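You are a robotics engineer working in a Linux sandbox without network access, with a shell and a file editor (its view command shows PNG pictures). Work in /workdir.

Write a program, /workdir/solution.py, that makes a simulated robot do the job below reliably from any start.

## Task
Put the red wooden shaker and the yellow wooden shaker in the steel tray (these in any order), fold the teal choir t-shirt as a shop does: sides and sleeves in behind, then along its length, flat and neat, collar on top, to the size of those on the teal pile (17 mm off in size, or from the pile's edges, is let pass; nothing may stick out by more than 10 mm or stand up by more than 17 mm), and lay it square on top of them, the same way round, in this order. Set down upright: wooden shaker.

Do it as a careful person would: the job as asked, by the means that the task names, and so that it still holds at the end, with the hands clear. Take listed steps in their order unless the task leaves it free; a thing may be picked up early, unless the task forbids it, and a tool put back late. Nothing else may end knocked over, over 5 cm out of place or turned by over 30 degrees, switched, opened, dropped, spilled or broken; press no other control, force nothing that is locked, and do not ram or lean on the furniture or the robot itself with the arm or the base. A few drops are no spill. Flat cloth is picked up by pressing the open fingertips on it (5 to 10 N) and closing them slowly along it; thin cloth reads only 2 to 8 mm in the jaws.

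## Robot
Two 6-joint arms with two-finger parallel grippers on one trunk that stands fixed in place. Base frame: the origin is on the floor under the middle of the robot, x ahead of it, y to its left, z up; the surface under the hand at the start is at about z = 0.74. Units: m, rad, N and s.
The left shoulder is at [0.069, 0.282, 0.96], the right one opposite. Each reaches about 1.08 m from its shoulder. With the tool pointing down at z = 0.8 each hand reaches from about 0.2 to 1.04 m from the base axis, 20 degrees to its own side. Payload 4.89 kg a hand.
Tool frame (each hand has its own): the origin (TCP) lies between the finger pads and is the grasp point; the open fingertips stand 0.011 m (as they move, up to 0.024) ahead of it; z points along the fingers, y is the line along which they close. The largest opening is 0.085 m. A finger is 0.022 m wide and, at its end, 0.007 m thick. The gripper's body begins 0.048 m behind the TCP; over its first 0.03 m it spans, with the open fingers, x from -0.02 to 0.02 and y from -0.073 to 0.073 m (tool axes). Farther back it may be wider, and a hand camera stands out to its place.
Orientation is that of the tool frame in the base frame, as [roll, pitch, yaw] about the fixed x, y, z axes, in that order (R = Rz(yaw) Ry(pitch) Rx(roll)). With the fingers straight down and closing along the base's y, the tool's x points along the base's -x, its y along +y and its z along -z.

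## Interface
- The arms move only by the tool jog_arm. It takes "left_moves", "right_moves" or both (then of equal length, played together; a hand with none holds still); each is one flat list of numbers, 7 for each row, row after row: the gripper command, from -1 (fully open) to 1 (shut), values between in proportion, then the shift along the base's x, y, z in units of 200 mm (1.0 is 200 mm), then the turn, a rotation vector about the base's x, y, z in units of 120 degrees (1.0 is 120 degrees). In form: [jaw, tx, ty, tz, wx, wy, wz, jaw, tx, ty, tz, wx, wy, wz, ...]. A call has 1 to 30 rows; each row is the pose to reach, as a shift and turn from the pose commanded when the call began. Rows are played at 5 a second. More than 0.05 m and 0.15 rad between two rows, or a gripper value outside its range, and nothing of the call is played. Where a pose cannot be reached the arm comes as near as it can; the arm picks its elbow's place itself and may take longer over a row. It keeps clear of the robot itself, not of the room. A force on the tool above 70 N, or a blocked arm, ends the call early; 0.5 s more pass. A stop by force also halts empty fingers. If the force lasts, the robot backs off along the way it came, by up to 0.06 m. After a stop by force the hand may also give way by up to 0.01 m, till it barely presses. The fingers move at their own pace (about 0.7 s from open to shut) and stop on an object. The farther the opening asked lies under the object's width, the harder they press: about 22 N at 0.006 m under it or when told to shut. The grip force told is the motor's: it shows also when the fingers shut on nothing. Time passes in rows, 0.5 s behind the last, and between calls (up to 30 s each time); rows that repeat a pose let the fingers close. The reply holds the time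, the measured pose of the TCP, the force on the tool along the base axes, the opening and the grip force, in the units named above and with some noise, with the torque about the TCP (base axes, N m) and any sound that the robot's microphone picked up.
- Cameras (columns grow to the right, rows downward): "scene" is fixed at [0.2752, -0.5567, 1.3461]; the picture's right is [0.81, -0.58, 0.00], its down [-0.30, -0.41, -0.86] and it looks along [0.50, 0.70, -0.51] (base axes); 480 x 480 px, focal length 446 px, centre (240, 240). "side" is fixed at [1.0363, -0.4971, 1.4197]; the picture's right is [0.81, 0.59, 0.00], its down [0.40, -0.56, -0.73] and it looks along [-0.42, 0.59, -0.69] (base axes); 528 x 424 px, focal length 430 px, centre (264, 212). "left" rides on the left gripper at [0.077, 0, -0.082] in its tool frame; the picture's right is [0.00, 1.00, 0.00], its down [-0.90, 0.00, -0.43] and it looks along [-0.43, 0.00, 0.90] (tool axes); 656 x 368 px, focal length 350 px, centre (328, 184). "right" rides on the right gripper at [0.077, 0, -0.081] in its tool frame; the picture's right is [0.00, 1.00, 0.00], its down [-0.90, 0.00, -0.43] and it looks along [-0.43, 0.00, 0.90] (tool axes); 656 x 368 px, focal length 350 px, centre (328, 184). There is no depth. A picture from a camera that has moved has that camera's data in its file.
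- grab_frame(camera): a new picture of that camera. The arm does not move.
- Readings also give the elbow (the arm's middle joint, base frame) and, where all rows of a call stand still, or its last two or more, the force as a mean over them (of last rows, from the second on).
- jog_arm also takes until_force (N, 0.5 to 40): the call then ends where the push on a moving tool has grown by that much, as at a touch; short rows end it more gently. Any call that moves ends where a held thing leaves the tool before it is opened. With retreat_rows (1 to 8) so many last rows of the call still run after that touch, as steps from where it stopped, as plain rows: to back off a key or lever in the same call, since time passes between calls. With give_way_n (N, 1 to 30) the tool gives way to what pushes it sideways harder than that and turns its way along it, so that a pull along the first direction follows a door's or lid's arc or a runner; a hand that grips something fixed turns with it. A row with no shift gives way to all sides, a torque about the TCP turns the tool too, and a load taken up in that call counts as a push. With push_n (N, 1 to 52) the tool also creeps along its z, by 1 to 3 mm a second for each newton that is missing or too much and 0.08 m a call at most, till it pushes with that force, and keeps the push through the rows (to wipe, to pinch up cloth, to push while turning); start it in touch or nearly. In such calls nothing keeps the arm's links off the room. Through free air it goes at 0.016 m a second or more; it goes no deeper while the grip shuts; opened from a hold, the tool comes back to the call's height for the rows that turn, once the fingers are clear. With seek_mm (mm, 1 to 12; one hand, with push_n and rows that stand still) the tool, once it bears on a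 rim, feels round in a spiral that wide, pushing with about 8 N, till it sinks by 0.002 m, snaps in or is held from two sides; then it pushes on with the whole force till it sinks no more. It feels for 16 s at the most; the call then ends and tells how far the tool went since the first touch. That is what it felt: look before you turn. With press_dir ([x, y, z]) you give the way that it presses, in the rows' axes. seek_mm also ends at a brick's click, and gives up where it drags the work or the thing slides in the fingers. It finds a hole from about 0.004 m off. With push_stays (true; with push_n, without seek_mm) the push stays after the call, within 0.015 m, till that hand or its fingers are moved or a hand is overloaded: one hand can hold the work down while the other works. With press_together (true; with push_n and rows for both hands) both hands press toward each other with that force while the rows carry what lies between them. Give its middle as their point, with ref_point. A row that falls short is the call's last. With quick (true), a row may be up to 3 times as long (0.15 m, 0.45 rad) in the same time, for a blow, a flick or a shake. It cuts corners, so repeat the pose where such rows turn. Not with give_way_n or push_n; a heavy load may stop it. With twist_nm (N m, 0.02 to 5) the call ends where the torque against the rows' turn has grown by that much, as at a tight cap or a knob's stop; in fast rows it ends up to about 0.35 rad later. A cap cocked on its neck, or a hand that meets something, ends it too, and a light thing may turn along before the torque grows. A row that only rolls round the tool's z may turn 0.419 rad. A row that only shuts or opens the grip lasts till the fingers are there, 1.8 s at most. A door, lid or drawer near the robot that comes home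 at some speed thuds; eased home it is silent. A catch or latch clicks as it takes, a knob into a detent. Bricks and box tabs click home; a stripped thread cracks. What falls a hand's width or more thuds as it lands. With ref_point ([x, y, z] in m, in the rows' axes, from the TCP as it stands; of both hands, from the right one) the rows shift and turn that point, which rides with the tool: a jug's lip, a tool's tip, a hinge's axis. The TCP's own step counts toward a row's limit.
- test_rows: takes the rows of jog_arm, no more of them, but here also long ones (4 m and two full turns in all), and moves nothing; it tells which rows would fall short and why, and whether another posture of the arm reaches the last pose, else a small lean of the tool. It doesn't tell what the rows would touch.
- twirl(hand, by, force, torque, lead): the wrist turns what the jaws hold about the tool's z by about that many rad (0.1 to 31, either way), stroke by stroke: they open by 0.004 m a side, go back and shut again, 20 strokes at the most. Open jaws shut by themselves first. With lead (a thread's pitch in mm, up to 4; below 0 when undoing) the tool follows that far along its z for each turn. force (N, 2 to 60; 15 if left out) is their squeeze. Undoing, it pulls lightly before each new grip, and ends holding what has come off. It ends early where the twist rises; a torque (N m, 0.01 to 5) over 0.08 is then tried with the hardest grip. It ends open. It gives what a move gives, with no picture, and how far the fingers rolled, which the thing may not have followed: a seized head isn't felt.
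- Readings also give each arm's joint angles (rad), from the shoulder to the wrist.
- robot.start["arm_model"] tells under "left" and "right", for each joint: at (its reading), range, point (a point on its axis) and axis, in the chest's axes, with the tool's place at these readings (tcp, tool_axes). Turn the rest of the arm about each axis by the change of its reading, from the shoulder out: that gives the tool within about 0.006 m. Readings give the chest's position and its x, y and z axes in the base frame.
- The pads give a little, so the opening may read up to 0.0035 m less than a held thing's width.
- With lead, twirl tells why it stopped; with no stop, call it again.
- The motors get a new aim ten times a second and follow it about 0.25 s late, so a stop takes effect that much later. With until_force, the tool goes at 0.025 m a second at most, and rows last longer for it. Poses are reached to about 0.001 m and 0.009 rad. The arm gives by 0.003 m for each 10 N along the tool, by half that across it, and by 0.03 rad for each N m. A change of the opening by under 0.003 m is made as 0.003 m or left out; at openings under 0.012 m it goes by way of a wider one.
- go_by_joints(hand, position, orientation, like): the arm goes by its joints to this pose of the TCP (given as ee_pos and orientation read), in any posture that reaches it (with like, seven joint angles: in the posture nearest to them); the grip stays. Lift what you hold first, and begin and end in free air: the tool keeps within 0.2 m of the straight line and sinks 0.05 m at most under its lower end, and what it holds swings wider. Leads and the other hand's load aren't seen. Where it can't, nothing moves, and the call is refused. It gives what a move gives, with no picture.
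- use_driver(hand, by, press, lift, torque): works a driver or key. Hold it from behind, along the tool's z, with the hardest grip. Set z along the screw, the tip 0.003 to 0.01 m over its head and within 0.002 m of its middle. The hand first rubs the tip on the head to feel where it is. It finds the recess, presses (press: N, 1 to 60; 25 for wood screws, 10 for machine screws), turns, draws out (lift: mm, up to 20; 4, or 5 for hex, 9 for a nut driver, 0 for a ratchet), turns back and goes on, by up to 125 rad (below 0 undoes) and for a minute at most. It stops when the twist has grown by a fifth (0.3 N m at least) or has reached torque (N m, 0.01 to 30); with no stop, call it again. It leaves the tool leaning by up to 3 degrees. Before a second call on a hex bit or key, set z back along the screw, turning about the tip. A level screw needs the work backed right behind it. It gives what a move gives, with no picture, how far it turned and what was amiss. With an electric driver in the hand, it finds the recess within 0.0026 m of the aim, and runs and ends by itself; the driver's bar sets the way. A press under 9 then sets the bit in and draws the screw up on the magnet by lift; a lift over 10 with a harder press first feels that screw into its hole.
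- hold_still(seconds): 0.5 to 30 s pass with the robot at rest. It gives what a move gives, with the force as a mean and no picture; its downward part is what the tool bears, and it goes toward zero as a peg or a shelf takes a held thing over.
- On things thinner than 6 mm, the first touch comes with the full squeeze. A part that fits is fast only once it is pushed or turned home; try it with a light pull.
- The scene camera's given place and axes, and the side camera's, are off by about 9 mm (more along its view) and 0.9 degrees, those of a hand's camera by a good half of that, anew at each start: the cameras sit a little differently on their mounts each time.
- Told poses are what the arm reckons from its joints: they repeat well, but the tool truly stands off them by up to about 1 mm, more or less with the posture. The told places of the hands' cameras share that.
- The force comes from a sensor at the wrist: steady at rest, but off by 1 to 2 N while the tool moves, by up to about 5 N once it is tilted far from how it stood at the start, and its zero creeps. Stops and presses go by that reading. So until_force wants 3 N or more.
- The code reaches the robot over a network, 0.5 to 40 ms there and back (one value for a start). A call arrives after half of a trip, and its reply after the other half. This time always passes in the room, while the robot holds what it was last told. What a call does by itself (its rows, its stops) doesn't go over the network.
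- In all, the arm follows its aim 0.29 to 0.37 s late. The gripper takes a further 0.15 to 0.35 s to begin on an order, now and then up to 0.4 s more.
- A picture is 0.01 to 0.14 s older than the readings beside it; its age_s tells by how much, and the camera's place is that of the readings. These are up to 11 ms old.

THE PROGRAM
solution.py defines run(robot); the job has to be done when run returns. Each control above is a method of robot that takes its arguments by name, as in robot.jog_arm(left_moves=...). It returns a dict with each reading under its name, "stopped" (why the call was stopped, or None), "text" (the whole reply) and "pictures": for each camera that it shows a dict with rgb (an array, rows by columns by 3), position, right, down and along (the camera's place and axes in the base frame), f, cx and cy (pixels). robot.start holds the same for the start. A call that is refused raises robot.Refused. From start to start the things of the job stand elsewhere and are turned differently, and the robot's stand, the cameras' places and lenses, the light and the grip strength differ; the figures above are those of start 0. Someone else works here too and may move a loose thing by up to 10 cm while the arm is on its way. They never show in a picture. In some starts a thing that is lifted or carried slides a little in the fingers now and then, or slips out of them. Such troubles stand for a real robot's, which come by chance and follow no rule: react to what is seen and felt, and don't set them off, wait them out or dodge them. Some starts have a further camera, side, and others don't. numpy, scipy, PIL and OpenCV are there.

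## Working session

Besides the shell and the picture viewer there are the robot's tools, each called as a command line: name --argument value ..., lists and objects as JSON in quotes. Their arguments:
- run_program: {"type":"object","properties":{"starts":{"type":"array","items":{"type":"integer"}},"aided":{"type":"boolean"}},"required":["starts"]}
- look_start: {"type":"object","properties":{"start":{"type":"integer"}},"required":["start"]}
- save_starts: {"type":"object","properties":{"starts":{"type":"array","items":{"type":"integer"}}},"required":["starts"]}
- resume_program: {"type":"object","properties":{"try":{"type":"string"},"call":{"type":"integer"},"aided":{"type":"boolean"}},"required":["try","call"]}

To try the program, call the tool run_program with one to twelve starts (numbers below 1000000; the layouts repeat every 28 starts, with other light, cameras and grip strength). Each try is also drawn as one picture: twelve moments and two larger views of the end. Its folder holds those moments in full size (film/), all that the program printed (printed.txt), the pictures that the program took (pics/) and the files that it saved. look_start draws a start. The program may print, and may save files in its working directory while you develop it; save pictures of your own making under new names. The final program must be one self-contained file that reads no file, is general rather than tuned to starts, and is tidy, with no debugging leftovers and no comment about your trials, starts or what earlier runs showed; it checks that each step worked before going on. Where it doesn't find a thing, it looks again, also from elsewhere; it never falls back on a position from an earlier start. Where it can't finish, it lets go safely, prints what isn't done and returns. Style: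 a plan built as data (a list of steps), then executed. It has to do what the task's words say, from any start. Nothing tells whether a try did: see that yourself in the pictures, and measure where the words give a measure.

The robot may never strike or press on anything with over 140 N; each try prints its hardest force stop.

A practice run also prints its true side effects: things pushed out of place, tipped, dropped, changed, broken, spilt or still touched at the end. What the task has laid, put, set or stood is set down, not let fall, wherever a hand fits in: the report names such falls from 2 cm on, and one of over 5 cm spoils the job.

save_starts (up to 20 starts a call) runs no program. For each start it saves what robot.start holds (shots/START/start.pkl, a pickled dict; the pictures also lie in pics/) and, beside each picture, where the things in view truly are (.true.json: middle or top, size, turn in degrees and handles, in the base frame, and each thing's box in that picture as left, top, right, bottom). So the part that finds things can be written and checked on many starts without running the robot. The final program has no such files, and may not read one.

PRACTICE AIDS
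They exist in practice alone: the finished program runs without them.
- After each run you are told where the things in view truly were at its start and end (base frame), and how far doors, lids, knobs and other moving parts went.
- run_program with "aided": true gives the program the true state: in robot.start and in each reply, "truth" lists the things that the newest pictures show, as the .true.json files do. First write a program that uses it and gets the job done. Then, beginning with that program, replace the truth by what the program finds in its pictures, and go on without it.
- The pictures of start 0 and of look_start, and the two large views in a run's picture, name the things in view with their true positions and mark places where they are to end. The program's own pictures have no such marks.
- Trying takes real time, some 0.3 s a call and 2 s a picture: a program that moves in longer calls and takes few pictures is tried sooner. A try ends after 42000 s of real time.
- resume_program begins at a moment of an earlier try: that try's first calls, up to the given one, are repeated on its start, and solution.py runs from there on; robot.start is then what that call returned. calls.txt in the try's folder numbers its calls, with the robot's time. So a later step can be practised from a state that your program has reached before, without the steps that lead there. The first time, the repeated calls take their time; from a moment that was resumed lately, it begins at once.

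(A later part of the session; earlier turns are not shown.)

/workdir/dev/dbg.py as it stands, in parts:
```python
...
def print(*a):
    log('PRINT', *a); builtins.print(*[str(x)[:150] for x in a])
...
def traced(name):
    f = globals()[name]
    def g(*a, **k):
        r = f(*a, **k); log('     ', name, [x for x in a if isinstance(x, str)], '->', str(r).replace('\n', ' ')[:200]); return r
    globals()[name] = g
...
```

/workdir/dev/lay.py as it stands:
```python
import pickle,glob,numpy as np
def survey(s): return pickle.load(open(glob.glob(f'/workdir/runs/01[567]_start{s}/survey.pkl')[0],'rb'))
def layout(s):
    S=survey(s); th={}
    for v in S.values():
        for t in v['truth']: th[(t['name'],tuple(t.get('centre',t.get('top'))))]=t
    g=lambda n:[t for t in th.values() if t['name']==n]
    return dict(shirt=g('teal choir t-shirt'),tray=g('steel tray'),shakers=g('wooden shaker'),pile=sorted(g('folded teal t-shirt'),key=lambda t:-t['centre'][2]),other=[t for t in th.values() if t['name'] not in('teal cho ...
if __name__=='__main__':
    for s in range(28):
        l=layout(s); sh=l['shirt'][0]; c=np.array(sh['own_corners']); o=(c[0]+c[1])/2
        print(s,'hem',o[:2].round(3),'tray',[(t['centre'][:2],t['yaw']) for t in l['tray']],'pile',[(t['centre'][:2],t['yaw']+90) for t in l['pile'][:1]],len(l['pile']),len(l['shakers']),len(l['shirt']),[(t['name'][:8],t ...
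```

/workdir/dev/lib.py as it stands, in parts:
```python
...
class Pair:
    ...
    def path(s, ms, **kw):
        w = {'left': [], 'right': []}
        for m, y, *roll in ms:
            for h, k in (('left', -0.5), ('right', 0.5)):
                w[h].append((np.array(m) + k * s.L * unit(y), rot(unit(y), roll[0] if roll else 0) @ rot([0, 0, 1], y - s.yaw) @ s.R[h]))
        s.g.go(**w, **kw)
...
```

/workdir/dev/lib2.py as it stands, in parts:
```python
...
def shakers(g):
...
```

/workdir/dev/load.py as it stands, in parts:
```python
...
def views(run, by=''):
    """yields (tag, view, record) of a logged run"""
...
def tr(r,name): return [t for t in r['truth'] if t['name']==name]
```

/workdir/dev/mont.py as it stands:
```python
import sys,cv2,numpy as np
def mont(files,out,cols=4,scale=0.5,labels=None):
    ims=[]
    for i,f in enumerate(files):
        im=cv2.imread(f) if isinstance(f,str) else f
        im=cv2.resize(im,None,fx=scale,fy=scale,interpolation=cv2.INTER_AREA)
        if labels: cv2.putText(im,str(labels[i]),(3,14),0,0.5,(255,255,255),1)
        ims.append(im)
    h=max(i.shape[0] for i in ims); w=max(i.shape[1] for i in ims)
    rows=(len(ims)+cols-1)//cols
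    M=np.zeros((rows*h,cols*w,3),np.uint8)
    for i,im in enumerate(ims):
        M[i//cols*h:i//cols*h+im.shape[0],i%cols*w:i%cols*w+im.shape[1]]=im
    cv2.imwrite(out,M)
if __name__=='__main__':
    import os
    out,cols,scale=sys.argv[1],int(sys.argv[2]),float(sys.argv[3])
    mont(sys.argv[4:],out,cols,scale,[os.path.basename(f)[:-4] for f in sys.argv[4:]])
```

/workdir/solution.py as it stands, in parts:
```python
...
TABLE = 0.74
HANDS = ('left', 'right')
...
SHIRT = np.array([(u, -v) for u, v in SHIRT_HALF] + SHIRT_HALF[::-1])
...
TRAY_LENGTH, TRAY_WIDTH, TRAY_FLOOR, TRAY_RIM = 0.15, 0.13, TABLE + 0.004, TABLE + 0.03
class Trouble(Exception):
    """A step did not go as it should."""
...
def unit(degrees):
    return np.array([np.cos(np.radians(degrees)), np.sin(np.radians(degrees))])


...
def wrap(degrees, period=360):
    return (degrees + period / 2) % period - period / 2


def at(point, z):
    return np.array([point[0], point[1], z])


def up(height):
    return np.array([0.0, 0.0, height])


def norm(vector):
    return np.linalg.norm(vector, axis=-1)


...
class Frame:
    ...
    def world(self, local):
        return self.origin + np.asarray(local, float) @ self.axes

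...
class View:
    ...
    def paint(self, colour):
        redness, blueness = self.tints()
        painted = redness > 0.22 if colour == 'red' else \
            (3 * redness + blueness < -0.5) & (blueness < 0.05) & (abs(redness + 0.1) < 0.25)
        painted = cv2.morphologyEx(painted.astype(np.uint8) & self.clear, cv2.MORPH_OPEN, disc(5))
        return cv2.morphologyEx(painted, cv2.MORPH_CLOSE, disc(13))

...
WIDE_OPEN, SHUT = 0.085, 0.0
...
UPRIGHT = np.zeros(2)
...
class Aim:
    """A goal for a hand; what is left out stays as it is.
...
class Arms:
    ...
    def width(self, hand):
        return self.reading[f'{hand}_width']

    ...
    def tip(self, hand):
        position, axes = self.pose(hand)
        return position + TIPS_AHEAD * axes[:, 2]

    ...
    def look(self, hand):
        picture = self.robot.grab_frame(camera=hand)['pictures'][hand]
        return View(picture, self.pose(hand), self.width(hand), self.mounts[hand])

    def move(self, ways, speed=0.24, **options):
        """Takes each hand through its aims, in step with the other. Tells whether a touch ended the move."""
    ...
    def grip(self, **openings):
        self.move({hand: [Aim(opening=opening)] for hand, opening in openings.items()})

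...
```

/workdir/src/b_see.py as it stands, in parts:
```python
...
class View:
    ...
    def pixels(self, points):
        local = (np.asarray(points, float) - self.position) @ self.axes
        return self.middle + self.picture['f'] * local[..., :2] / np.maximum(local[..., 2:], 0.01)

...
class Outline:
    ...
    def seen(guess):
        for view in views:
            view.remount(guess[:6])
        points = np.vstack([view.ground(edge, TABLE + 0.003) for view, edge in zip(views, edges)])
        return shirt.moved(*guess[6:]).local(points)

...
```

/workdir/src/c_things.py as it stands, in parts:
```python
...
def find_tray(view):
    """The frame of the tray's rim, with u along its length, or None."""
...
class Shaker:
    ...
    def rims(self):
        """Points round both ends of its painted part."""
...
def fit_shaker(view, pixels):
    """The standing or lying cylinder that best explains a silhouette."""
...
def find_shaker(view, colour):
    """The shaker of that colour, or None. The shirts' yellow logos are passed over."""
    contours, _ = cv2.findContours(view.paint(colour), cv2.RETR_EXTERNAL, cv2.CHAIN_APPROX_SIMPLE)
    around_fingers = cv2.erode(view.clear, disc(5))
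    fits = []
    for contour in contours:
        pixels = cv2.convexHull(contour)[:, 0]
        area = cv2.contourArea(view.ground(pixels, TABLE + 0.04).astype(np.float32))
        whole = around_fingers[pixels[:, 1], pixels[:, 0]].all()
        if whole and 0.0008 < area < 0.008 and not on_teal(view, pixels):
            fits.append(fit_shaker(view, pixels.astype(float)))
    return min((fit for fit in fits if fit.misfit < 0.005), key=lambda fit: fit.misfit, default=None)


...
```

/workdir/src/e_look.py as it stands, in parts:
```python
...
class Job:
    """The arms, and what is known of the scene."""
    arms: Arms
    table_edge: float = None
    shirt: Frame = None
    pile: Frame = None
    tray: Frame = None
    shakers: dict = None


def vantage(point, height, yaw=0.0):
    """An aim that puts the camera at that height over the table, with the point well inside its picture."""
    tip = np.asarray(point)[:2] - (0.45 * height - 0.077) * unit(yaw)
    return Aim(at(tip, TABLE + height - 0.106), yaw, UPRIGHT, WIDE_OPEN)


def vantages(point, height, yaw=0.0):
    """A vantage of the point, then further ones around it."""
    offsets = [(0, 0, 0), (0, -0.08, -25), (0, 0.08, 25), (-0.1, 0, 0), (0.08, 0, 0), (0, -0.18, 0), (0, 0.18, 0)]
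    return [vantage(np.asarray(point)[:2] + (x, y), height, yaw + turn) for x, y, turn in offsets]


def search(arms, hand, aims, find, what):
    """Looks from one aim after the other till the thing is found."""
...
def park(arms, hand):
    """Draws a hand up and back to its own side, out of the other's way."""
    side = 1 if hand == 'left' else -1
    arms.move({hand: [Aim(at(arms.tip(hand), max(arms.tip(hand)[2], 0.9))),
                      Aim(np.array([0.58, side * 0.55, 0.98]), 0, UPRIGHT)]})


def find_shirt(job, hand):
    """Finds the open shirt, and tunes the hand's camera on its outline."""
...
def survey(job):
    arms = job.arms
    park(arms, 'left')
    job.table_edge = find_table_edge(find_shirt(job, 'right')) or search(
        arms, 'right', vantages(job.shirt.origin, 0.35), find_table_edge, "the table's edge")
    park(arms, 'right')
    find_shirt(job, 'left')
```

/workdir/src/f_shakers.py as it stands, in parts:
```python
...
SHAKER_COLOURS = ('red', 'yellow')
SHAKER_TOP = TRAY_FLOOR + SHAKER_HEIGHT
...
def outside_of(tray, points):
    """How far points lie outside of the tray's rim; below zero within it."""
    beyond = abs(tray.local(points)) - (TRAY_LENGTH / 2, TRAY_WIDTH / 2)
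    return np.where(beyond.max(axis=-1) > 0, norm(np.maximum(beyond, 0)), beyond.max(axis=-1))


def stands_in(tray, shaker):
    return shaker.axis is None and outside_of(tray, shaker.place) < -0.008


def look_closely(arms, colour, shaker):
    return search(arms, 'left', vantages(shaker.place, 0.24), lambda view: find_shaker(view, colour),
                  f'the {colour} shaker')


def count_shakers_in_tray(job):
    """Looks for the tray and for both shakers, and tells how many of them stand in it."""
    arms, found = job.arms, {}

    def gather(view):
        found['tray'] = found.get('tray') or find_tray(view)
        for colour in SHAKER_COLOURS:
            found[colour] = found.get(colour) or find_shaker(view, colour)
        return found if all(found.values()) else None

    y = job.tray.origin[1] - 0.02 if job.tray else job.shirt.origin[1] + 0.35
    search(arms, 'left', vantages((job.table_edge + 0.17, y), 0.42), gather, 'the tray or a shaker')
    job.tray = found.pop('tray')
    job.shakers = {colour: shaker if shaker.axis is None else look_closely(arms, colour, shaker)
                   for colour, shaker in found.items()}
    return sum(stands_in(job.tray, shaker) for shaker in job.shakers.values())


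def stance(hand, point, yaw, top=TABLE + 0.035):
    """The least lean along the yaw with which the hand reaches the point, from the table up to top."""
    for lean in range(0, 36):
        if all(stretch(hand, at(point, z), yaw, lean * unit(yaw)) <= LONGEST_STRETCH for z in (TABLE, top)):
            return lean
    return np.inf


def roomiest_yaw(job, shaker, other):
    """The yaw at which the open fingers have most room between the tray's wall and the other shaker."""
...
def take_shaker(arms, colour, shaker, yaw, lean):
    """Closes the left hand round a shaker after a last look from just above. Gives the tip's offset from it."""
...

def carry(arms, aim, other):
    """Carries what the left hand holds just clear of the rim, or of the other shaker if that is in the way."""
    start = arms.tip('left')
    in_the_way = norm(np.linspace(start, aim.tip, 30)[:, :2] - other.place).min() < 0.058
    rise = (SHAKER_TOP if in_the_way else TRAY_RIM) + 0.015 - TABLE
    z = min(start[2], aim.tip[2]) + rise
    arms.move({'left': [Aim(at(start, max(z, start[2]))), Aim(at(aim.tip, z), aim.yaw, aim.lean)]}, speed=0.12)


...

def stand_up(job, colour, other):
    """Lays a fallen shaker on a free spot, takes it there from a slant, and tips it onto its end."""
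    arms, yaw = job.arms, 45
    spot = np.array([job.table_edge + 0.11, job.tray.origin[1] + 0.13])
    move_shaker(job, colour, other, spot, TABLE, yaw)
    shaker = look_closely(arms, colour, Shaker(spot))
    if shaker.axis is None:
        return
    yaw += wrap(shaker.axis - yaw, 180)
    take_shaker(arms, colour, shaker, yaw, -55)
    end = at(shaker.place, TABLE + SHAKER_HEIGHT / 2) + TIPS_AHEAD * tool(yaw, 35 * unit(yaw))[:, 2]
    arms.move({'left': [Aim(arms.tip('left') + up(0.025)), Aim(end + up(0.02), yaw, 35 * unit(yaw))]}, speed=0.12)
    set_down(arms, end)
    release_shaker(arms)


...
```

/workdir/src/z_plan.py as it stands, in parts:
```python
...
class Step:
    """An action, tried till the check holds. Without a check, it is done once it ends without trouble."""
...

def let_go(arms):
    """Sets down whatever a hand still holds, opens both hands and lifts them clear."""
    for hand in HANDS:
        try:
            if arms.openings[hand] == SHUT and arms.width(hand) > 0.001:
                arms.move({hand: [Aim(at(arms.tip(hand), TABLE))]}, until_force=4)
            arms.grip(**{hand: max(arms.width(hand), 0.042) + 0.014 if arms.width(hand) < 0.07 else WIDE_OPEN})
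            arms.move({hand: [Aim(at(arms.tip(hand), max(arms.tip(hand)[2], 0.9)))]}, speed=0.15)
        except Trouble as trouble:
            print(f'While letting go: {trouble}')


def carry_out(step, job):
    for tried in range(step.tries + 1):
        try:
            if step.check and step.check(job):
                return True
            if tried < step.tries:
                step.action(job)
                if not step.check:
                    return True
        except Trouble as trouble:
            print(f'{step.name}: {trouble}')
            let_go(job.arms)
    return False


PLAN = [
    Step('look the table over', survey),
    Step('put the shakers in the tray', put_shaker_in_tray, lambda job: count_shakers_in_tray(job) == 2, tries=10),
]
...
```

```bash
cd /workdir; python - <<'E'
s=open('src/f_shakers.py').read()
a=s.index('def count_shakers_in_tray'); b=s.index('def stance')
s=s[:a]+'''def count_shakers_in_tray(job):
    """Looks for the tray and for both shakers, and tells how many of them stand in it."""
    arms, found = job.arms, {}
    middle = np.array([job.table_edge + 0.17, job.shirt_side + 0.17])

    def aims():
        yield vantage(middle, 0.42)
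        if found.get('tray'):
            yield from vantages(found['tray'].origin, 0.28)[:3]
        yield from vantages(middle, 0.42)[1:]

    def gather(view):
        found['tray'] = found.get('tray') or find_tray(view)
        for colour in SHAKER_COLOURS:
            shaker = found.get(colour) or find_shaker(view, colour)
            on_table = shaker and shaker.place[0] > job.table_edge and shaker.place[1] < middle[1] + 0.3
            found[colour] = shaker if on_table else None
        return found if all(found.values()) else None

    search(arms, 'left', aims(), gather, 'the tray or a shaker')
    job.tray = found.pop('tray')
    job.shakers = {colour: shaker if shaker.axis is None else look_closely(arms, colour, shaker)
                   for colour, shaker in found.items()}
    return sum(stands_in(job.tray, shaker) for shaker in job.shakers.values())


'''+s[b:]
a=s.index('def carry('); b=s.index('def stand_up')
s=s[:a]+'''def foot_row(view, colour):
    """The row of the picture in which the held shaker ends: it tells how low the shaker hangs."""
    rows = np.flatnonzero(view.paint(colour)[:, int(view.middle[0])])
    return rows[0] if len(rows) else np.inf


def set_down(arms, tip):
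    """Lowers the left hand till what it holds touches. Tells whether it did so at about the tip's height."""
    touched = arms.move({'left': [Aim(tip - up(0.012))]}, until_force=4)
    return touched and arms.tip('left')[2] < tip[2] + 0.018


def release_shaker(arms):
    arms.grip(left=min(arms.width('left') + 0.014, WIDE_OPEN))
    arms.move({'left': [Aim(arms.tip('left') + up(0.08))]}, speed=0.15)


def move_shaker(job, colour, other, place, floor, new_yaw):
    """Takes a shaker to a place, on its feet if it stood and else on its side along the new yaw.

    It travels just clear of what is in its way. If it slides in the fingers, or finds no footing, it goes back.
    """
    arms, shaker = job.arms, job.shakers[colour]
    yaw = roomiest_yaw(job, shaker, other)
    if shaker.axis is not None:
        new_yaw += wrap(yaw - shaker.axis, 180)
    lean = min(stance('left', place, new_yaw, top=0.85), 30)
    offset = take_shaker(arms, colour, shaker, yaw, lean)
    row = foot_row(arms.look('left'), colour)
    start, end = arms.tip('left'), at(place + norm(offset[:2]) * unit(new_yaw), offset[2] + floor - TABLE)
    way = np.linspace(start, end, 30)[:, :2]
    obstacle = SHAKER_TOP if norm(way - other.place).min() < 0.058 else TRAY_RIM
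    z = offset[2] + obstacle + 0.015 - TABLE
    before_rim = way[max(np.argmax(outside_of(job.tray, way) < 0.035) - 1, 0)]
    arms.move({'left': [Aim(at(start, z)), Aim(at(before_rim, z), new_yaw, lean * unit(new_yaw))]}, speed=0.12)
    if abs(foot_row(arms.look('left'), colour) - row) < 10:
        arms.move({'left': [Aim(at(end, z))]}, speed=0.12)
        if set_down(arms, end):
            return release_shaker(arms)
    arms.move({'left': [Aim(at(arms.tip('left'), z)), Aim(at(start, z), yaw, lean * unit(yaw))]}, speed=0.12)
    set_down(arms, start)
    release_shaker(arms)
    raise Trouble(f'the {colour} shaker was put back')


'''+s[b:]
open('src/f_shakers.py','w').write(s)
s=open('src/e_look.py').read()
s=s.replace("np.array([0.58, side * 0.55, 0.98])","np.array([0.55, side * 0.36, 0.98])")
s=s.replace("    shirt: Frame = None\n","    shirt: Frame = None\n    shirt_side: float = None\n")
s=s.replace("    find_shirt(job, 'left')\n","    find_shirt(job, 'left')\n    job.shirt_side = job.shirt.world(SHIRT[-1])[1]\n")
open('src/e_look.py','w').write(s)
s=open('src/c_things.py').read()
s=s.replace("fit.misfit < 0.005","fit.misfit < 0.003")
open('src/c_things.py','w').write(s)
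s=open('src/z_plan.py').read()
a=s.index('def let_go'); b=s.index('def carry_out')
s=s[:a]+'''def let_go(arms):
    """Sets down whatever a hand still holds, opens both hands and lifts them clear."""
    for hand in HANDS:
        try:
            if arms.openings[hand] == SHUT:
                arms.grip(**{hand: SHUT})
                if arms.width(hand) > 0.001:
                    arms.move({hand: [Aim(at(arms.tip(hand), TABLE))]}, until_force=4)
                arms.grip(**{hand: min(arms.width(hand) + 0.025, WIDE_OPEN)})
            if arms.tip(hand)[2] < 0.89:
                arms.move({hand: [Aim(at(arms.tip(hand), 0.9))]}, speed=0.15)
        except Trouble as trouble:
            print(f'While letting go: {trouble}')


'''+s[b:]
open('src/z_plan.py','w').write(s)
E
cat > dev/k1.py <<'E'
traced('foot_row')
def topple(job):
    """dev only: lays the red shaker on its side, on the table or in the tray"""
    arms = job.arms; s = int(os.getcwd().split('start')[-1].split('/')[0]) if 'start' in os.getcwd() else 0
    if s % 2: return
    count_shakers_in_tray(job)
    colour = min(job.shakers, key=lambda c: job.shakers[c].place[0]); sh = job.shakers[colour]; other = [k for k in job.shakers.values() if k is not sh][0]
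    yaw = 90 if other.place[1] > sh.place[1] else -90
    take_shaker(arms, colour, sh, yaw, -30)
    place = job.tray.origin + [0.01, 0.015] if s % 4 == 0 else sh.place + [0.03, 0]
    z = 0.80 if s % 4 == 0 else 0.79
    ny = [-60, -20, 20, 60][s // 4 % 4]
    arms.move({'left': [Aim(arms.tip('left') + up(0.12)), Aim(at(place, 0.86), ny, 45 * unit(ny)), Aim(at(place, z - 0.02))]})
    arms.grip(left=0.07); arms.move({'left': [Aim(arms.tip('left') + up(0.12)), Aim(None, 0, UPRIGHT)]})
PLAN.insert(1, Step('topple', topple, tries=1))
E
cat src/*.py dev/dbg.py dev/k1.py > solution.py
```

```text
(no output)
```

run_program --starts '[2,3,4,6,8,10,12,13,14,16,18,27]' --aided true

```text
start 2: the program ran to its end; ended at 303 s after 213 calls; force stops 0; side effects: none; picture: runs/021_start2/film.png
truly, at the start (base frame, m): wooden shaker middle [0.769, 0.044, 0.77], turned -81.0 degrees; choir tray top [0.887, 0.21, 0.744], turned -104.0 degrees; wooden shaker middle [0.659, 0.119, 0.77], turned -114.0 degrees; teal choir t-shirt middle [0.866, -0.153, 0.742], its own corners (two of the hem, then the upper outer ends) [[0.64, 0.02, 0.742], [0.63, -0.312, 0.742], [0.973, -0.409, 0.743], [0.989, 0.095, 0.743]], the middle of its top edge [1.069, -0.16, 0.742], 100% lying open; steel tray middle [0.887, 0.21, 0.755], turned -104.0 degrees
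truly, at the end (base frame, m): wooden shaker middle [0.916, 0.228, 0.774], turned -67.0 degrees; choir tray top [0.887, 0.21, 0.744], turned -104.0 degrees; wooden shaker middle [0.681, 0.324, 0.761], turned -31.0 degrees; teal choir t-shirt middle [0.866, -0.153, 0.742], its own corners (two of the hem, then the upper outer ends) [[0.64, 0.02, 0.742], [0.63, -0.312, 0.742], [0.973, -0.409, 0.743], [0.989, 0.095, 0.743]], the middle of its top edge [1.069, -0.16, 0.742], 100% lying open; steel tray middle [0.887, 0.21, 0.755], turned -104.0 degrees
put the shakers in the tray: the yellow shaker is not where it was
put the shakers in the tray: the yellow shaker is not where it was
put the shakers in the tray: the yellow shaker is not where it was
put the shakers in the tray: the yellow shaker is not where it was
put the shakers in the tray: the yellow shaker is not where it was
put the shakers in the tray: the yellow shaker is not where it was
put the shakers in the tray: the yellow shaker was put back
put the shakers in the tray: the yellow shaker is not where it was
put the shakers in the tray: stopped in row 4 (left hand): the held thing left the tool; the commanded pose is now the measured one
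Not done: put the shakers in the tray

start 3: the program ran to its end; ended at 61 s after 44 calls; force stops 0; side effects: none; picture: runs/021_start3/film.png
truly, at the start (base frame, m): wooden shaker middle [0.714, 0.067, 0.77], turned -5.0 degrees; choir tray top [0.864, 0.08, 0.744], turned -91.0 degrees; wooden shaker middle [0.781, 0.203, 0.77], turned -81.0 degrees; teal choir t-shirt middle [0.891, -0.274, 0.742], its own corners (two of the hem, then the upper outer ends) [[0.662, -0.104, 0.742], [0.657, -0.437, 0.742], [1.002, -0.528, 0.743], [1.009, -0.023, 0.743]], the middle of its top edge [1.094, -0.277, 0.742], 100% lying open; steel tray middle [0.864, 0.08, 0.755], turned -91.0 degrees
truly, at the end (base frame, m): wooden shaker middle [0.836, 0.054, 0.774], turned 24.0 degrees; choir tray top [0.864, 0.08, 0.744], turned -91.0 degrees; wooden shaker middle [0.886, 0.104, 0.774], turned -65.0 degrees; teal choir t-shirt middle [0.891, -0.274, 0.742], its own corners (two of the hem, then the upper outer ends) [[0.662, -0.104, 0.742], [0.657, -0.437, 0.742], [1.002, -0.528, 0.743], [1.009, -0.023, 0.743]], the middle of its top edge [1.094, -0.277, 0.742], 100% lying open; steel tray middle [0.864, 0.08, 0.755], turned -91.0 degrees
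The job is done.

start 4: the program ran to its end; ended at 327 s after 231 calls; force stops 0; side effects: none; picture: runs/021_start4/film.png
truly, at the start (base frame, m): wooden shaker middle [0.711, 0.088, 0.77], turned -154.0 degrees; choir tray top [0.861, 0.188, 0.744], turned -104.0 degrees; wooden shaker middle [0.719, 0.255, 0.77], turned -54.0 degrees; teal choir t-shirt middle [0.893, -0.209, 0.742], its own corners (two of the hem, then the upper outer ends) [[0.668, -0.033, 0.742], [0.655, -0.366, 0.742], [0.997, -0.465, 0.743], [1.018, 0.039, 0.743]], the middle of its top edge [1.096, -0.217, 0.742], 100% lying open
truly, at the end (base frame, m): wooden shaker middle [0.698, 0.316, 0.761], turned 135.0 degrees; choir tray top [0.86, 0.188, 0.744], turned -104.0 degrees; wooden shaker middle [0.83, 0.169, 0.774], turned -53.0 degrees; teal choir t-shirt middle [0.893, -0.209, 0.742], its own corners (two of the hem, then the upper outer ends) [[0.668, -0.033, 0.742], [0.655, -0.366, 0.742], [0.997, -0.465, 0.743], [1.018, 0.039, 0.743]], the middle of its top edge [1.096, -0.217, 0.742], 100% lying open; steel tray middle [0.86, 0.188, 0.755], turned -104.0 degrees
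put the shakers in the tray: the red shaker is not where it was
put the shakers in the tray: the red shaker is not where it was
put the shakers in the tray: the red shaker is not where it was
put the shakers in the tray: the red shaker is not where it was
put the shakers in the tray: the red shaker is not where it was
put the shakers in the tray: the red shaker is not where it was
put the shakers in the tray: the red shaker is not where it was
put the shakers in the tray: the red shaker is not where it was
put the shakers in the tray: the red shaker is not where it was
Not done: put the shakers in the tray

start 6: the program ran to its end; ended at 296 s after 225 calls; force stops 0; side effects: none; picture: runs/021_start6/film.png
truly, at the start (base frame, m): wooden shaker middle [0.727, 0.045, 0.77], turned -112.0 degrees; choir tray top [0.865, 0.194, 0.744], turned -76.0 degrees; wooden shaker middle [0.701, 0.197, 0.77], turned -55.0 degrees; teal choir t-shirt middle [0.862, -0.162, 0.742], its own corners (two of the hem, then the upper outer ends) [[0.625, -0.004, 0.742], [0.637, -0.337, 0.742], [0.986, -0.41, 0.743], [0.968, 0.094, 0.743]], the middle of its top edge [1.065, -0.155, 0.742], 100% lying open; steel tray middle [0.865, 0.194, 0.755], turned -76.0 degrees
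truly, at the end (base frame, m): wooden shaker middle [0.896, 0.177, 0.774], turned -66.0 degrees; choir tray top [0.865, 0.194, 0.744], turned -76.0 degrees; wooden shaker middle [0.697, 0.325, 0.76], turned -45.0 degrees; teal choir t-shirt middle [0.862, -0.162, 0.742], its own corners (two of the hem, then the upper outer ends) [[0.625, -0.004, 0.742], [0.637, -0.337, 0.742], [0.986, -0.41, 0.743], [0.968, 0.094, 0.743]], the middle of its top edge [1.065, -0.155, 0.742], 100% lying open; steel tray middle [0.865, 0.194, 0.755], turned -76.0 degrees
put the shakers in the tray: the yellow shaker is not where it was
put the shakers in the tray: the yellow shaker is not where it was
put the shakers in the tray: the yellow shaker is not where it was
put the shakers in the tray: the yellow shaker is not where it was
put the shakers in the tray: the yellow shaker is not where it was
put the shakers in the tray: the yellow shaker was put back
put the shakers in the tray: the yellow shaker is not where it was
put the shakers in the tray: the yellow shaker is not where it was
put the shakers in the tray: the yellow shaker is not where it was
Not done: put the shakers in the tray

start 8: the program ran to its end; ended at 62 s after 36 calls; force stops 0; side effects: wooden shaker was let fall 3 cm into its place; picture: runs/021_start8/film.png
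truly, at the start (base frame, m): wooden shaker middle [0.691, 0.031, 0.77], turned -102.0 degrees; choir tray top [0.856, 0.115, 0.744], turned -111.0 degrees; wooden shaker middle [0.708, 0.236, 0.77], turned -60.0 degrees; teal choir t-shirt middle [0.878, -0.203, 0.742], its own corners (two of the hem, then the upper outer ends) [[0.648, -0.034, 0.742], [0.645, -0.367, 0.742], [0.99, -0.457, 0.743], [0.995, 0.048, 0.743]], the middle of its top edge [1.081, -0.206, 0.742], 100% lying open; steel tray middle [0.856, 0.115, 0.755], turned -111.0 degrees
truly, at the end (base frame, m): wooden shaker middle [0.845, 0.121, 0.765], turned 107.0 degrees; choir tray top [0.856, 0.115, 0.744], turned -111.0 degrees; wooden shaker middle [0.87, 0.084, 0.774], turned -65.0 degrees; teal choir t-shirt middle [0.878, -0.203, 0.742], its own corners (two of the hem, then the upper outer ends) [[0.648, -0.034, 0.742], [0.645, -0.367, 0.742], [0.99, -0.457, 0.743], [0.995, 0.048, 0.743]], the middle of its top edge [1.081, -0.206, 0.742], 100% lying open; steel tray middle [0.856, 0.115, 0.755], turned -111.0 degrees
The job is done.

start 10: the program ran to its end; ended at 26 s after 17 calls; force stops 0; side effects: none; picture: runs/021_start10/film.png
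truly, at the start (base frame, m): wooden shaker middle [0.809, -0.069, 0.77], turned -83.0 degrees; choir tray top [0.877, 0.063, 0.744], turned -97.0 degrees; wooden shaker middle [0.661, 0.166, 0.77], turned -97.0 degrees; teal choir t-shirt middle [0.862, -0.261, 0.742], its own corners (two of the hem, then the upper outer ends) [[0.628, -0.098, 0.742], [0.633, -0.431, 0.742], [0.981, -0.512, 0.743], [0.972, -0.007, 0.743]], the middle of its top edge [1.065, -0.258, 0.742], 100% lying open; steel tray middle [0.877, 0.063, 0.755], turned -97.0 degrees
truly, at the end (base frame, m): wooden shaker middle [0.809, -0.069, 0.77], turned -83.0 degrees; choir tray top [0.877, 0.063, 0.744], turned -97.0 degrees; wooden shaker middle [0.724, 0.153, 0.77], turned -95.0 degrees; teal choir t-shirt middle [0.862, -0.261, 0.742], its own corners (two of the hem, then the upper outer ends) [[0.628, -0.098, 0.742], [0.633, -0.431, 0.742], [0.981, -0.512, 0.743], [0.972, -0.007, 0.743]], the middle of its top edge [1.065, -0.258, 0.742], 100% lying open; steel tray middle [0.877, 0.063, 0.755], turned -97.0 degrees
topple: the yellow shaker is not where it was
Not done: topple; put the shakers in the tray

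start 12: the program ran to its end; ended at 136 s after 105 calls; force stops 0; side effects: wooden shaker was let fall 3 cm into its place; picture: runs/021_start12/film.png
truly, at the start (base frame, m): wooden shaker middle [0.643, 0.035, 0.77], turned -109.0 degrees; choir tray top [0.886, 0.217, 0.744], turned -65.0 degrees; wooden shaker middle [0.744, 0.194, 0.77], turned -94.0 degrees; teal choir t-shirt middle [0.873, -0.171, 0.742], its own corners (two of the hem, then the upper outer ends) [[0.637, -0.012, 0.742], [0.647, -0.344, 0.742], [0.995, -0.42, 0.743], [0.98, 0.084, 0.743]], the middle of its top edge [1.076, -0.165, 0.742], 100% lying open
truly, at the end (base frame, m): wooden shaker middle [0.899, 0.2, 0.764], turned 157.0 degrees; choir tray top [0.886, 0.217, 0.744], turned -65.0 degrees; wooden shaker middle [0.851, 0.228, 0.774], turned -50.0 degrees; teal choir t-shirt middle [0.873, -0.171, 0.742], its own corners (two of the hem, then the upper outer ends) [[0.637, -0.012, 0.742], [0.647, -0.344, 0.742], [0.995, -0.42, 0.743], [0.98, 0.084, 0.743]], the middle of its top edge [1.076, -0.165, 0.742], 100% lying open; steel tray middle [0.886, 0.217, 0.755], turned -65.0 degrees
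put the shakers in the tray: the red shaker is not where it was
put the shakers in the tray: the red shaker is not where it was
put the shakers in the tray: the red shaker is not where it was
put the shakers in the tray: the red shaker is not where it was
put the shakers in the tray: the red shaker is not where it was
put the shakers in the tray: the red shaker is not where it was
put the shakers in the tray: the red shaker is not where it was
put the shakers in the tray: the red shaker is not where it was
put the shakers in the tray: the red shaker is not where it was
Not done: put the shakers in the tray

start 13: the program ran to its end; ended at 62 s after 40 calls; force stops 0; side effects: none; picture: runs/021_start13/film.png
truly, at the start (base frame, m): wooden shaker middle [0.703, 0.009, 0.77], turned -114.0 degrees; choir tray top [0.832, 0.058, 0.744], turned -87.0 degrees; wooden shaker middle [0.667, 0.134, 0.77], turned -25.0 degrees; teal choir t-shirt middle [0.836, -0.255, 0.742], its own corners (two of the hem, then the upper outer ends) [[0.61, -0.08, 0.742], [0.599, -0.413, 0.742], [0.942, -0.511, 0.743], [0.959, -0.006, 0.743]], the middle of its top edge [1.039, -0.261, 0.742], 100% lying open; steel tray middle [0.832, 0.058, 0.755], turned -87.0 degrees; folded teal t-shirt middle [0.823, -0.68, 0.771], turned -89.0 degrees; folded teal t-shirt middle [0.822, -0.677, 0.75], turned -92.0 degrees
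truly, at the end (base frame, m): wooden shaker middle [0.857, 0.033, 0.774], turned -78.0 degrees; choir tray top [0.832, 0.058, 0.744], turned -87.0 degrees; wooden shaker middle [0.806, 0.08, 0.774], turned 2.0 degrees; teal choir t-shirt middle [0.836, -0.255, 0.742], its own corners (two of the hem, then the upper outer ends) [[0.61, -0.08, 0.742], [0.599, -0.413, 0.742], [0.942, -0.511, 0.743], [0.959, -0.006, 0.743]], the middle of its top edge [1.039, -0.261, 0.742], 100% lying open; steel tray middle [0.832, 0.058, 0.755], turned -87.0 degrees
The job is done.

start 14: the program ran to its end; ended at 315 s after 231 calls; force stops 0; side effects: none; picture: runs/021_start14/film.png
truly, at the start (base frame, m): wooden shaker middle [0.729, 0.029, 0.77], turned -92.0 degrees; choir tray top [0.916, 0.179, 0.744], turned -64.0 degrees; wooden shaker middle [0.653, 0.165, 0.77], turned -116.0 degrees; teal choir t-shirt middle [0.883, -0.214, 0.742], its own corners (two of the hem, then the upper outer ends) [[0.65, -0.05, 0.742], [0.653, -0.383, 0.742], [1.0, -0.465, 0.743], [0.995, 0.039, 0.743]], the middle of its top edge [1.086, -0.212, 0.742], 100% lying open; steel tray middle [0.916, 0.179, 0.755], turned -64.0 degrees
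truly, at the end (base frame, m): wooden shaker middle [0.948, 0.167, 0.774], turned -36.0 degrees; choir tray top [0.916, 0.179, 0.744], turned -64.0 degrees; wooden shaker middle [0.695, 0.306, 0.76], turned -45.0 degrees; teal choir t-shirt middle [0.883, -0.214, 0.742], its own corners (two of the hem, then the upper outer ends) [[0.65, -0.05, 0.742], [0.653, -0.383, 0.742], [1.0, -0.465, 0.743], [0.995, 0.039, 0.743]], the middle of its top edge [1.086, -0.212, 0.742], 100% lying open; steel tray middle [0.916, 0.179, 0.755], turned -64.0 degrees
put the shakers in the tray: the yellow shaker is not where it was
put the shakers in the tray: the yellow shaker is not where it was
put the shakers in the tray: the yellow shaker is not where it was
put the shakers in the tray: the yellow shaker is not where it was
put the shakers in the tray: the yellow shaker is not where it was
put the shakers in the tray: the yellow shaker is not where it was
put the shakers in the tray: the yellow shaker is not where it was
put the shakers in the tray: the yellow shaker is not where it was
put the shakers in the tray: the yellow shaker is not where it was
Not done: put the shakers in the tray

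start 16: the program ran to its end; ended at 310 s after 203 calls; force stops 0; side effects: none; picture: runs/021_start16/film.png
truly, at the start (base frame, m): wooden shaker middle [0.66, 0.075, 0.77], turned -110.0 degrees; choir tray top [0.857, 0.188, 0.744], turned -103.0 degrees; wooden shaker middle [0.683, 0.211, 0.77], turned -89.0 degrees; teal choir t-shirt middle [0.863, -0.21, 0.742], its own corners (two of the hem, then the upper outer ends) [[0.635, -0.04, 0.742], [0.629, -0.373, 0.742], [0.973, -0.465, 0.743], [0.982, 0.04, 0.743]], the middle of its top edge [1.066, -0.214, 0.742], 100% lying open; steel tray middle [0.857, 0.188, 0.755], turned -103.0 degrees
truly, at the end (base frame, m): wooden shaker middle [0.836, 0.214, 0.765], turned 41.0 degrees; choir tray top [0.848, 0.181, 0.744], turned -101.0 degrees; wooden shaker middle [0.865, 0.15, 0.774], turned -81.0 degrees; teal choir t-shirt middle [0.863, -0.21, 0.742], its own corners (two of the hem, then the upper outer ends) [[0.635, -0.04, 0.742], [0.629, -0.373, 0.742], [0.973, -0.465, 0.743], [0.982, 0.04, 0.743]], the middle of its top edge [1.066, -0.214, 0.742], 100% lying open; steel tray middle [0.848, 0.181, 0.755], turned -101.0 degrees; folded teal t-shirt middle [0.79, -0.615, 0.771], turned -109.0 degrees; folded teal t-shirt middle [0.788, -0.609, 0.75], turned -112.0 degrees
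put the shakers in the tray: the red shaker was put back
put the shakers in the tray: the red shaker was put back
put the shakers in the tray: the red shaker was put back
put the shakers in the tray: the red shaker was put back
put the shakers in the tray: the red shaker was put back
put the shakers in the tray: the red shaker was put back
put the shakers in the tray: the red shaker was put back
put the shakers in the tray: something is in the way of the grip on the red shaker
put the shakers in the tray: something is in the way of the grip on the red shaker
Not done: put the shakers in the tray

start 18: the program ran to its end; ended at 35 s after 21 calls; force stops 0; side effects: choir yellow on the floor; choir yellow was dropped, not set down; picture: runs/021_start18/film.png
truly, at the start (base frame, m): wooden shaker middle [0.644, 0.085, 0.77], turned -106.0 degrees; choir tray top [0.875, 0.169, 0.744], turned -75.0 degrees; wooden shaker middle [0.638, 0.194, 0.77], turned -85.0 degrees; teal choir t-shirt middle [0.836, -0.219, 0.742], its own corners (two of the hem, then the upper outer ends) [[0.609, -0.045, 0.742], [0.6, -0.378, 0.742], [0.944, -0.474, 0.743], [0.958, 0.03, 0.743]], the middle of its top edge [1.039, -0.224, 0.742], 100% lying open; steel tray middle [0.875, 0.169, 0.755], turned -75.0 degrees
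truly, at the end (base frame, m): wooden shaker middle [0.644, 0.085, 0.77], turned -106.0 degrees; choir tray top [0.875, 0.169, 0.744], turned -75.0 degrees; wooden shaker middle [0.506, 0.11, 0.021], turned -91.0 degrees; teal choir t-shirt middle [0.836, -0.219, 0.742], its own corners (two of the hem, then the upper outer ends) [[0.609, -0.045, 0.742], [0.6, -0.378, 0.742], [0.944, -0.474, 0.743], [0.958, 0.03, 0.743]], the middle of its top edge [1.039, -0.224, 0.742], 100% lying open; steel tray middle [0.875, 0.169, 0.755], turned -75.0 degrees
topple: stopped in row 7 (left hand): the held thing left the tool; the commanded pose is now the measured one
Not done: topple; put the shakers in the tray

start 27: the program ran to its end; ended at 100 s after 77 calls; force stops 0; side effects: none; picture: runs/021_start27/film.png
truly, at the start (base frame, m): wooden shaker middle [0.661, -0.055, 0.77], turned -77.0 degrees; choir tray top [0.885, 0.08, 0.744], turned -124.0 degrees; wooden shaker middle [0.731, -0.03, 0.77], turned -61.0 degrees; teal choir t-shirt middle [0.841, -0.316, 0.742], its own corners (two of the hem, then the upper outer ends) [[0.602, -0.161, 0.742], [0.618, -0.493, 0.742], [0.967, -0.563, 0.743], [0.944, -0.059, 0.743]], the middle of its top edge [1.044, -0.307, 0.742], 100% lying open
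truly, at the end (base frame, m): wooden shaker middle [0.849, 0.072, 0.774], turned -73.0 degrees; choir tray top [0.885, 0.08, 0.744], turned -124.0 degrees; wooden shaker middle [0.919, 0.086, 0.774], turned -90.0 degrees; teal choir t-shirt middle [0.841, -0.316, 0.742], its own corners (two of the hem, then the upper outer ends) [[0.602, -0.161, 0.742], [0.618, -0.493, 0.742], [0.967, -0.563, 0.743], [0.944, -0.059, 0.743]], the middle of its top edge [1.044, -0.307, 0.742], 100% lying open; steel tray middle [0.885, 0.08, 0.755], turned -124.0 degrees
put the shakers in the tray: the yellow shaker is not where it was
The job is done.
```

```bash
cd /workdir; cat > dev/t10.py <<'E'
from load import *
ims=[]; seen={}
for tag,v,r in views(sys.argv[1],'shaker' if len(sys.argv)<3 else sys.argv[2]):
    for t in tr(r,'wooden shaker'):
        key=(tag.split(':')[0],r['by'],round(r['pose'][1][2][2],1))
        if not 45<t['tilt']<135 or key in seen or t['centre'][2]<.7: continue
        seen[key]=1
        m=v.pixels(np.array(t['centre'])); h=int(350*.06/norm(v.position-t['centre']))
        im=v.picture['rgb'].copy(); o=''
        for c in ('red','yellow'):
            cs,_=cv2.findContours(v.paint(c),cv2.RETR_EXTERNAL,cv2.CHAIN_APPROX_SIMPLE)
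            for k in cs:
                if cv2.pointPolygonTest(cv2.convexHull(k),tuple(map(float,m)),True)>-5 and cv2.contourArea(k)>80:
                    cv2.polylines(im,[k],True,(255,255,255)); f=fit_shaker(v,cv2.convexHull(k)[:,0].astype(float)); cv2.polylines(im,[cv2.convexHull(v.pixels(f.rims()).astype(np.int32))],True,(0,255,0))
                    o=f"{'S' if f.axis is None else 'L%.0f'%wrap(f.axis-t['yaw'],90)} {f.misfit*1000:.1f} e{norm(f.place-t['centre'][:2])*1000:.0f} {'' if find_shaker(v,c) else 'NONE'}"
        im[v.clear==0]//=2
        im=cv2.resize(cv2.getRectSubPix(im,(2*h,2*h),tuple(map(float,m))),(200,200)); cv2.putText(im,tag[9:]+' '+r['by'][:9],(2,12),0,.42,(255,255,0)); cv2.putText(im,o,(2,194),0,.5,(255,255,0)); ims.append(im)
ims=ims[:40]
while len(ims)%8: ims.append(ims[0]*0)
cv2.imwrite('m.png',np.vstack([np.hstack(ims[i:i+8]) for i in range(0,len(ims),8)])[...,::-1])
E
cd dev; python t10.py 021 ''; cd ..; grep -E "foot_row|PRINT|set_down" runs/021_start16/log.txt | head -12 | cut -c1-140;  grep -h foot_row runs/021_start{3,13,27}/log.txt | tr '\n' ' ' | sed 's/foot_row//g; s/  */ /g'
```

```text
      foot_row ['yellow'] -> 180
      foot_row ['yellow'] -> 180
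[48] move_shaker/set_down t=77.0 real=125 l: [0.874 0.158 0.758] y=-12 l=0 w=0.0413 F=[-0.2, 0.0, 0.8] stopped in row 2 (left hand): the for
      foot_row ['red'] -> 178
      foot_row ['red'] -> 162
[66] move_shaker/set_down t=105.0 real=183 l: [0.841 0.216 0.742] y=-53 l=0 w=0.0408 F=[-0.9, -0.2, 1.2] stopped in row 2 (left hand): the f
PRINT put the shakers in the tray: the red shaker was put back
      foot_row ['red'] -> 178
      foot_row ['red'] -> 162
[83] move_shaker/set_down t=134.0 real=234 l: [0.839 0.214 0.743] y=-52 l=0 w=0.0413 F=[-0.3, 0.1, 1.4] stopped in row 2 (left hand): the fo
PRINT put the shakers in the tray: the red shaker was put back
      foot_row ['red'] -> 183
 ['yellow'] -> 187 ['yellow'] -> 186 ['red'] -> 190 ['red'] -> 189 ['red'] -> 178 ['red'] -> 178 ['yellow'] -> 180 ['yellow'] -> 180 ['yellow'] -> 188 ['yellow'] -> 187 ['red'] -> 192 ['red'] -> 191 
```

View /workdir/dev/m.png

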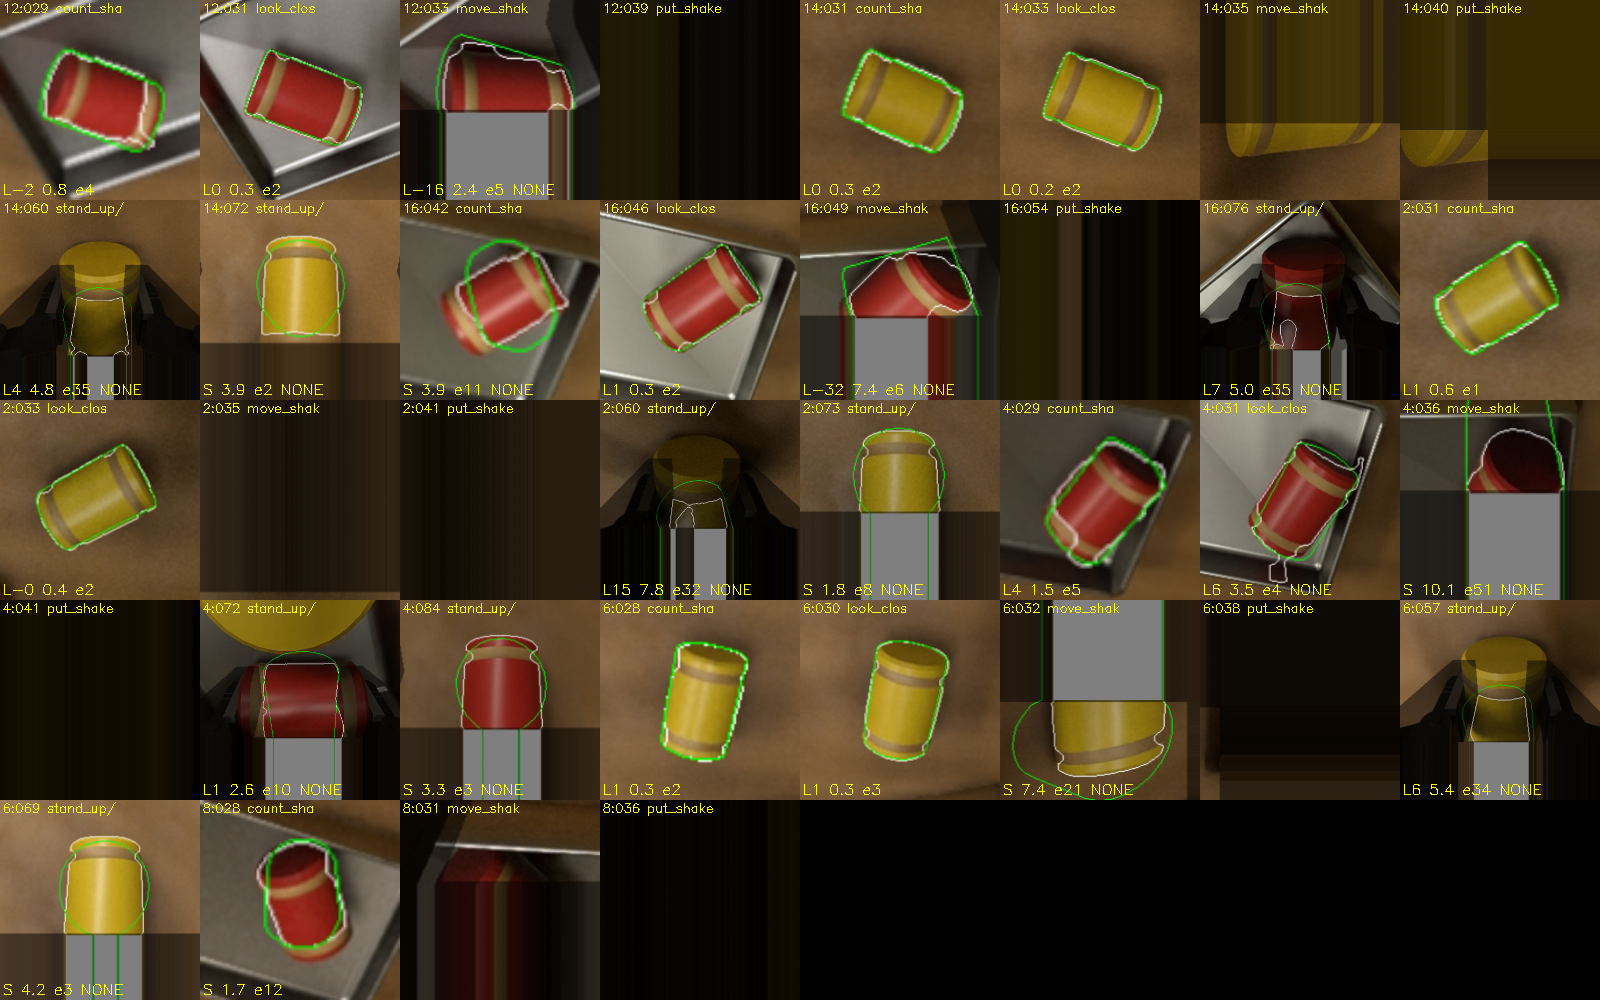

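```bash
cd /workdir; grep -A7 -m1 "stand_up\|put_shaker_in_tray" runs/021_start12/log.txt | cut -c1-170; grep -B12 -m1 PRINT runs/021_start12/log.txt | cut -c1-170; python - <<'E'
import sys; sys.path.insert(0,'dev')
from load import *
from mont import mont
fs=[]
for s,n in ((12,2),(16,2),(4,1)):
    L=[r['file'] for tag,v,r in views(f'021_start{s}','take_shaker')]
    fs+=[L[2],L[-1]]
mont(fs,'dev/m.png',3,0.8,[f[14:] for f in fs])
E
```

```text
[30] LOOK left put_shaker_in_tray/move_shaker
     T wooden shake [0.745, 0.195, 0.77] -94.0 0
      foot_row ['yellow'] -> 195
[31] put_shaker_in_tray/move_shaker t=54.3 real=82 l: [0.775 0.205 0.832] y=25 l=0 w=0.0403 F=[-0.7, 0.2, -0.9] 
[32] LOOK left put_shaker_in_tray/move_shaker
     T wooden shake [0.777, 0.206, 0.848] -51.0 0
      foot_row ['yellow'] -> 194
[33] put_shaker_in_tray/move_shaker t=55.8 real=86 l: [0.849 0.228 0.834] y=25 l=0 w=0.0403 F=[-0.1, -0.4, -1.4] 
[37] count_shakers_in_tray/search t=64.2 real=101 l: [0.645 0.159 1.053] y=-0 l=0 w=0.0851 F=[0.6, -0.3, -0.9] 
[38] LOOK left count_shakers_in_tray/search
     T wooden shake [0.851, 0.228, 0.774] -50.0 0
      find_tray [] -> Frame(origin=array([0.8815, 0.2153]), heading=np.float64(-64.83221094658259))
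      find_shaker ['red'] -> Shaker(place=array([0.9037, 0.2013]), axis=np.float64(60.50343905779948), misfit=0.0009712569692510759)
      find_shaker ['yellow'] -> Shaker(place=array([0.8509, 0.2296]), axis=None, misfit=0.0008978511449619514)
[39] look_closely/search t=66.5 real=105 l: [0.873 0.201 0.875] y=-0 l=0 w=0.0851 F=[-0.1, -0.2, -0.2] 
[40] LOOK left look_closely/search
      find_shaker ['red'] -> Shaker(place=array([0.9003, 0.2012]), axis=np.float64(66.72068092085127), misfit=0.0004493512195527798)
[41] move_shaker/take_shaker t=68.0 real=108 l: [0.9   0.201 0.82 ] y=-23 l=0 w=0.0851 F=[0.4, -0.7, -0.7] 
[42] LOOK left move_shaker/take_shaker
      find_shaker ['red'] -> None
PRINT put the shakers in the tray: the red shaker is not where it was
```

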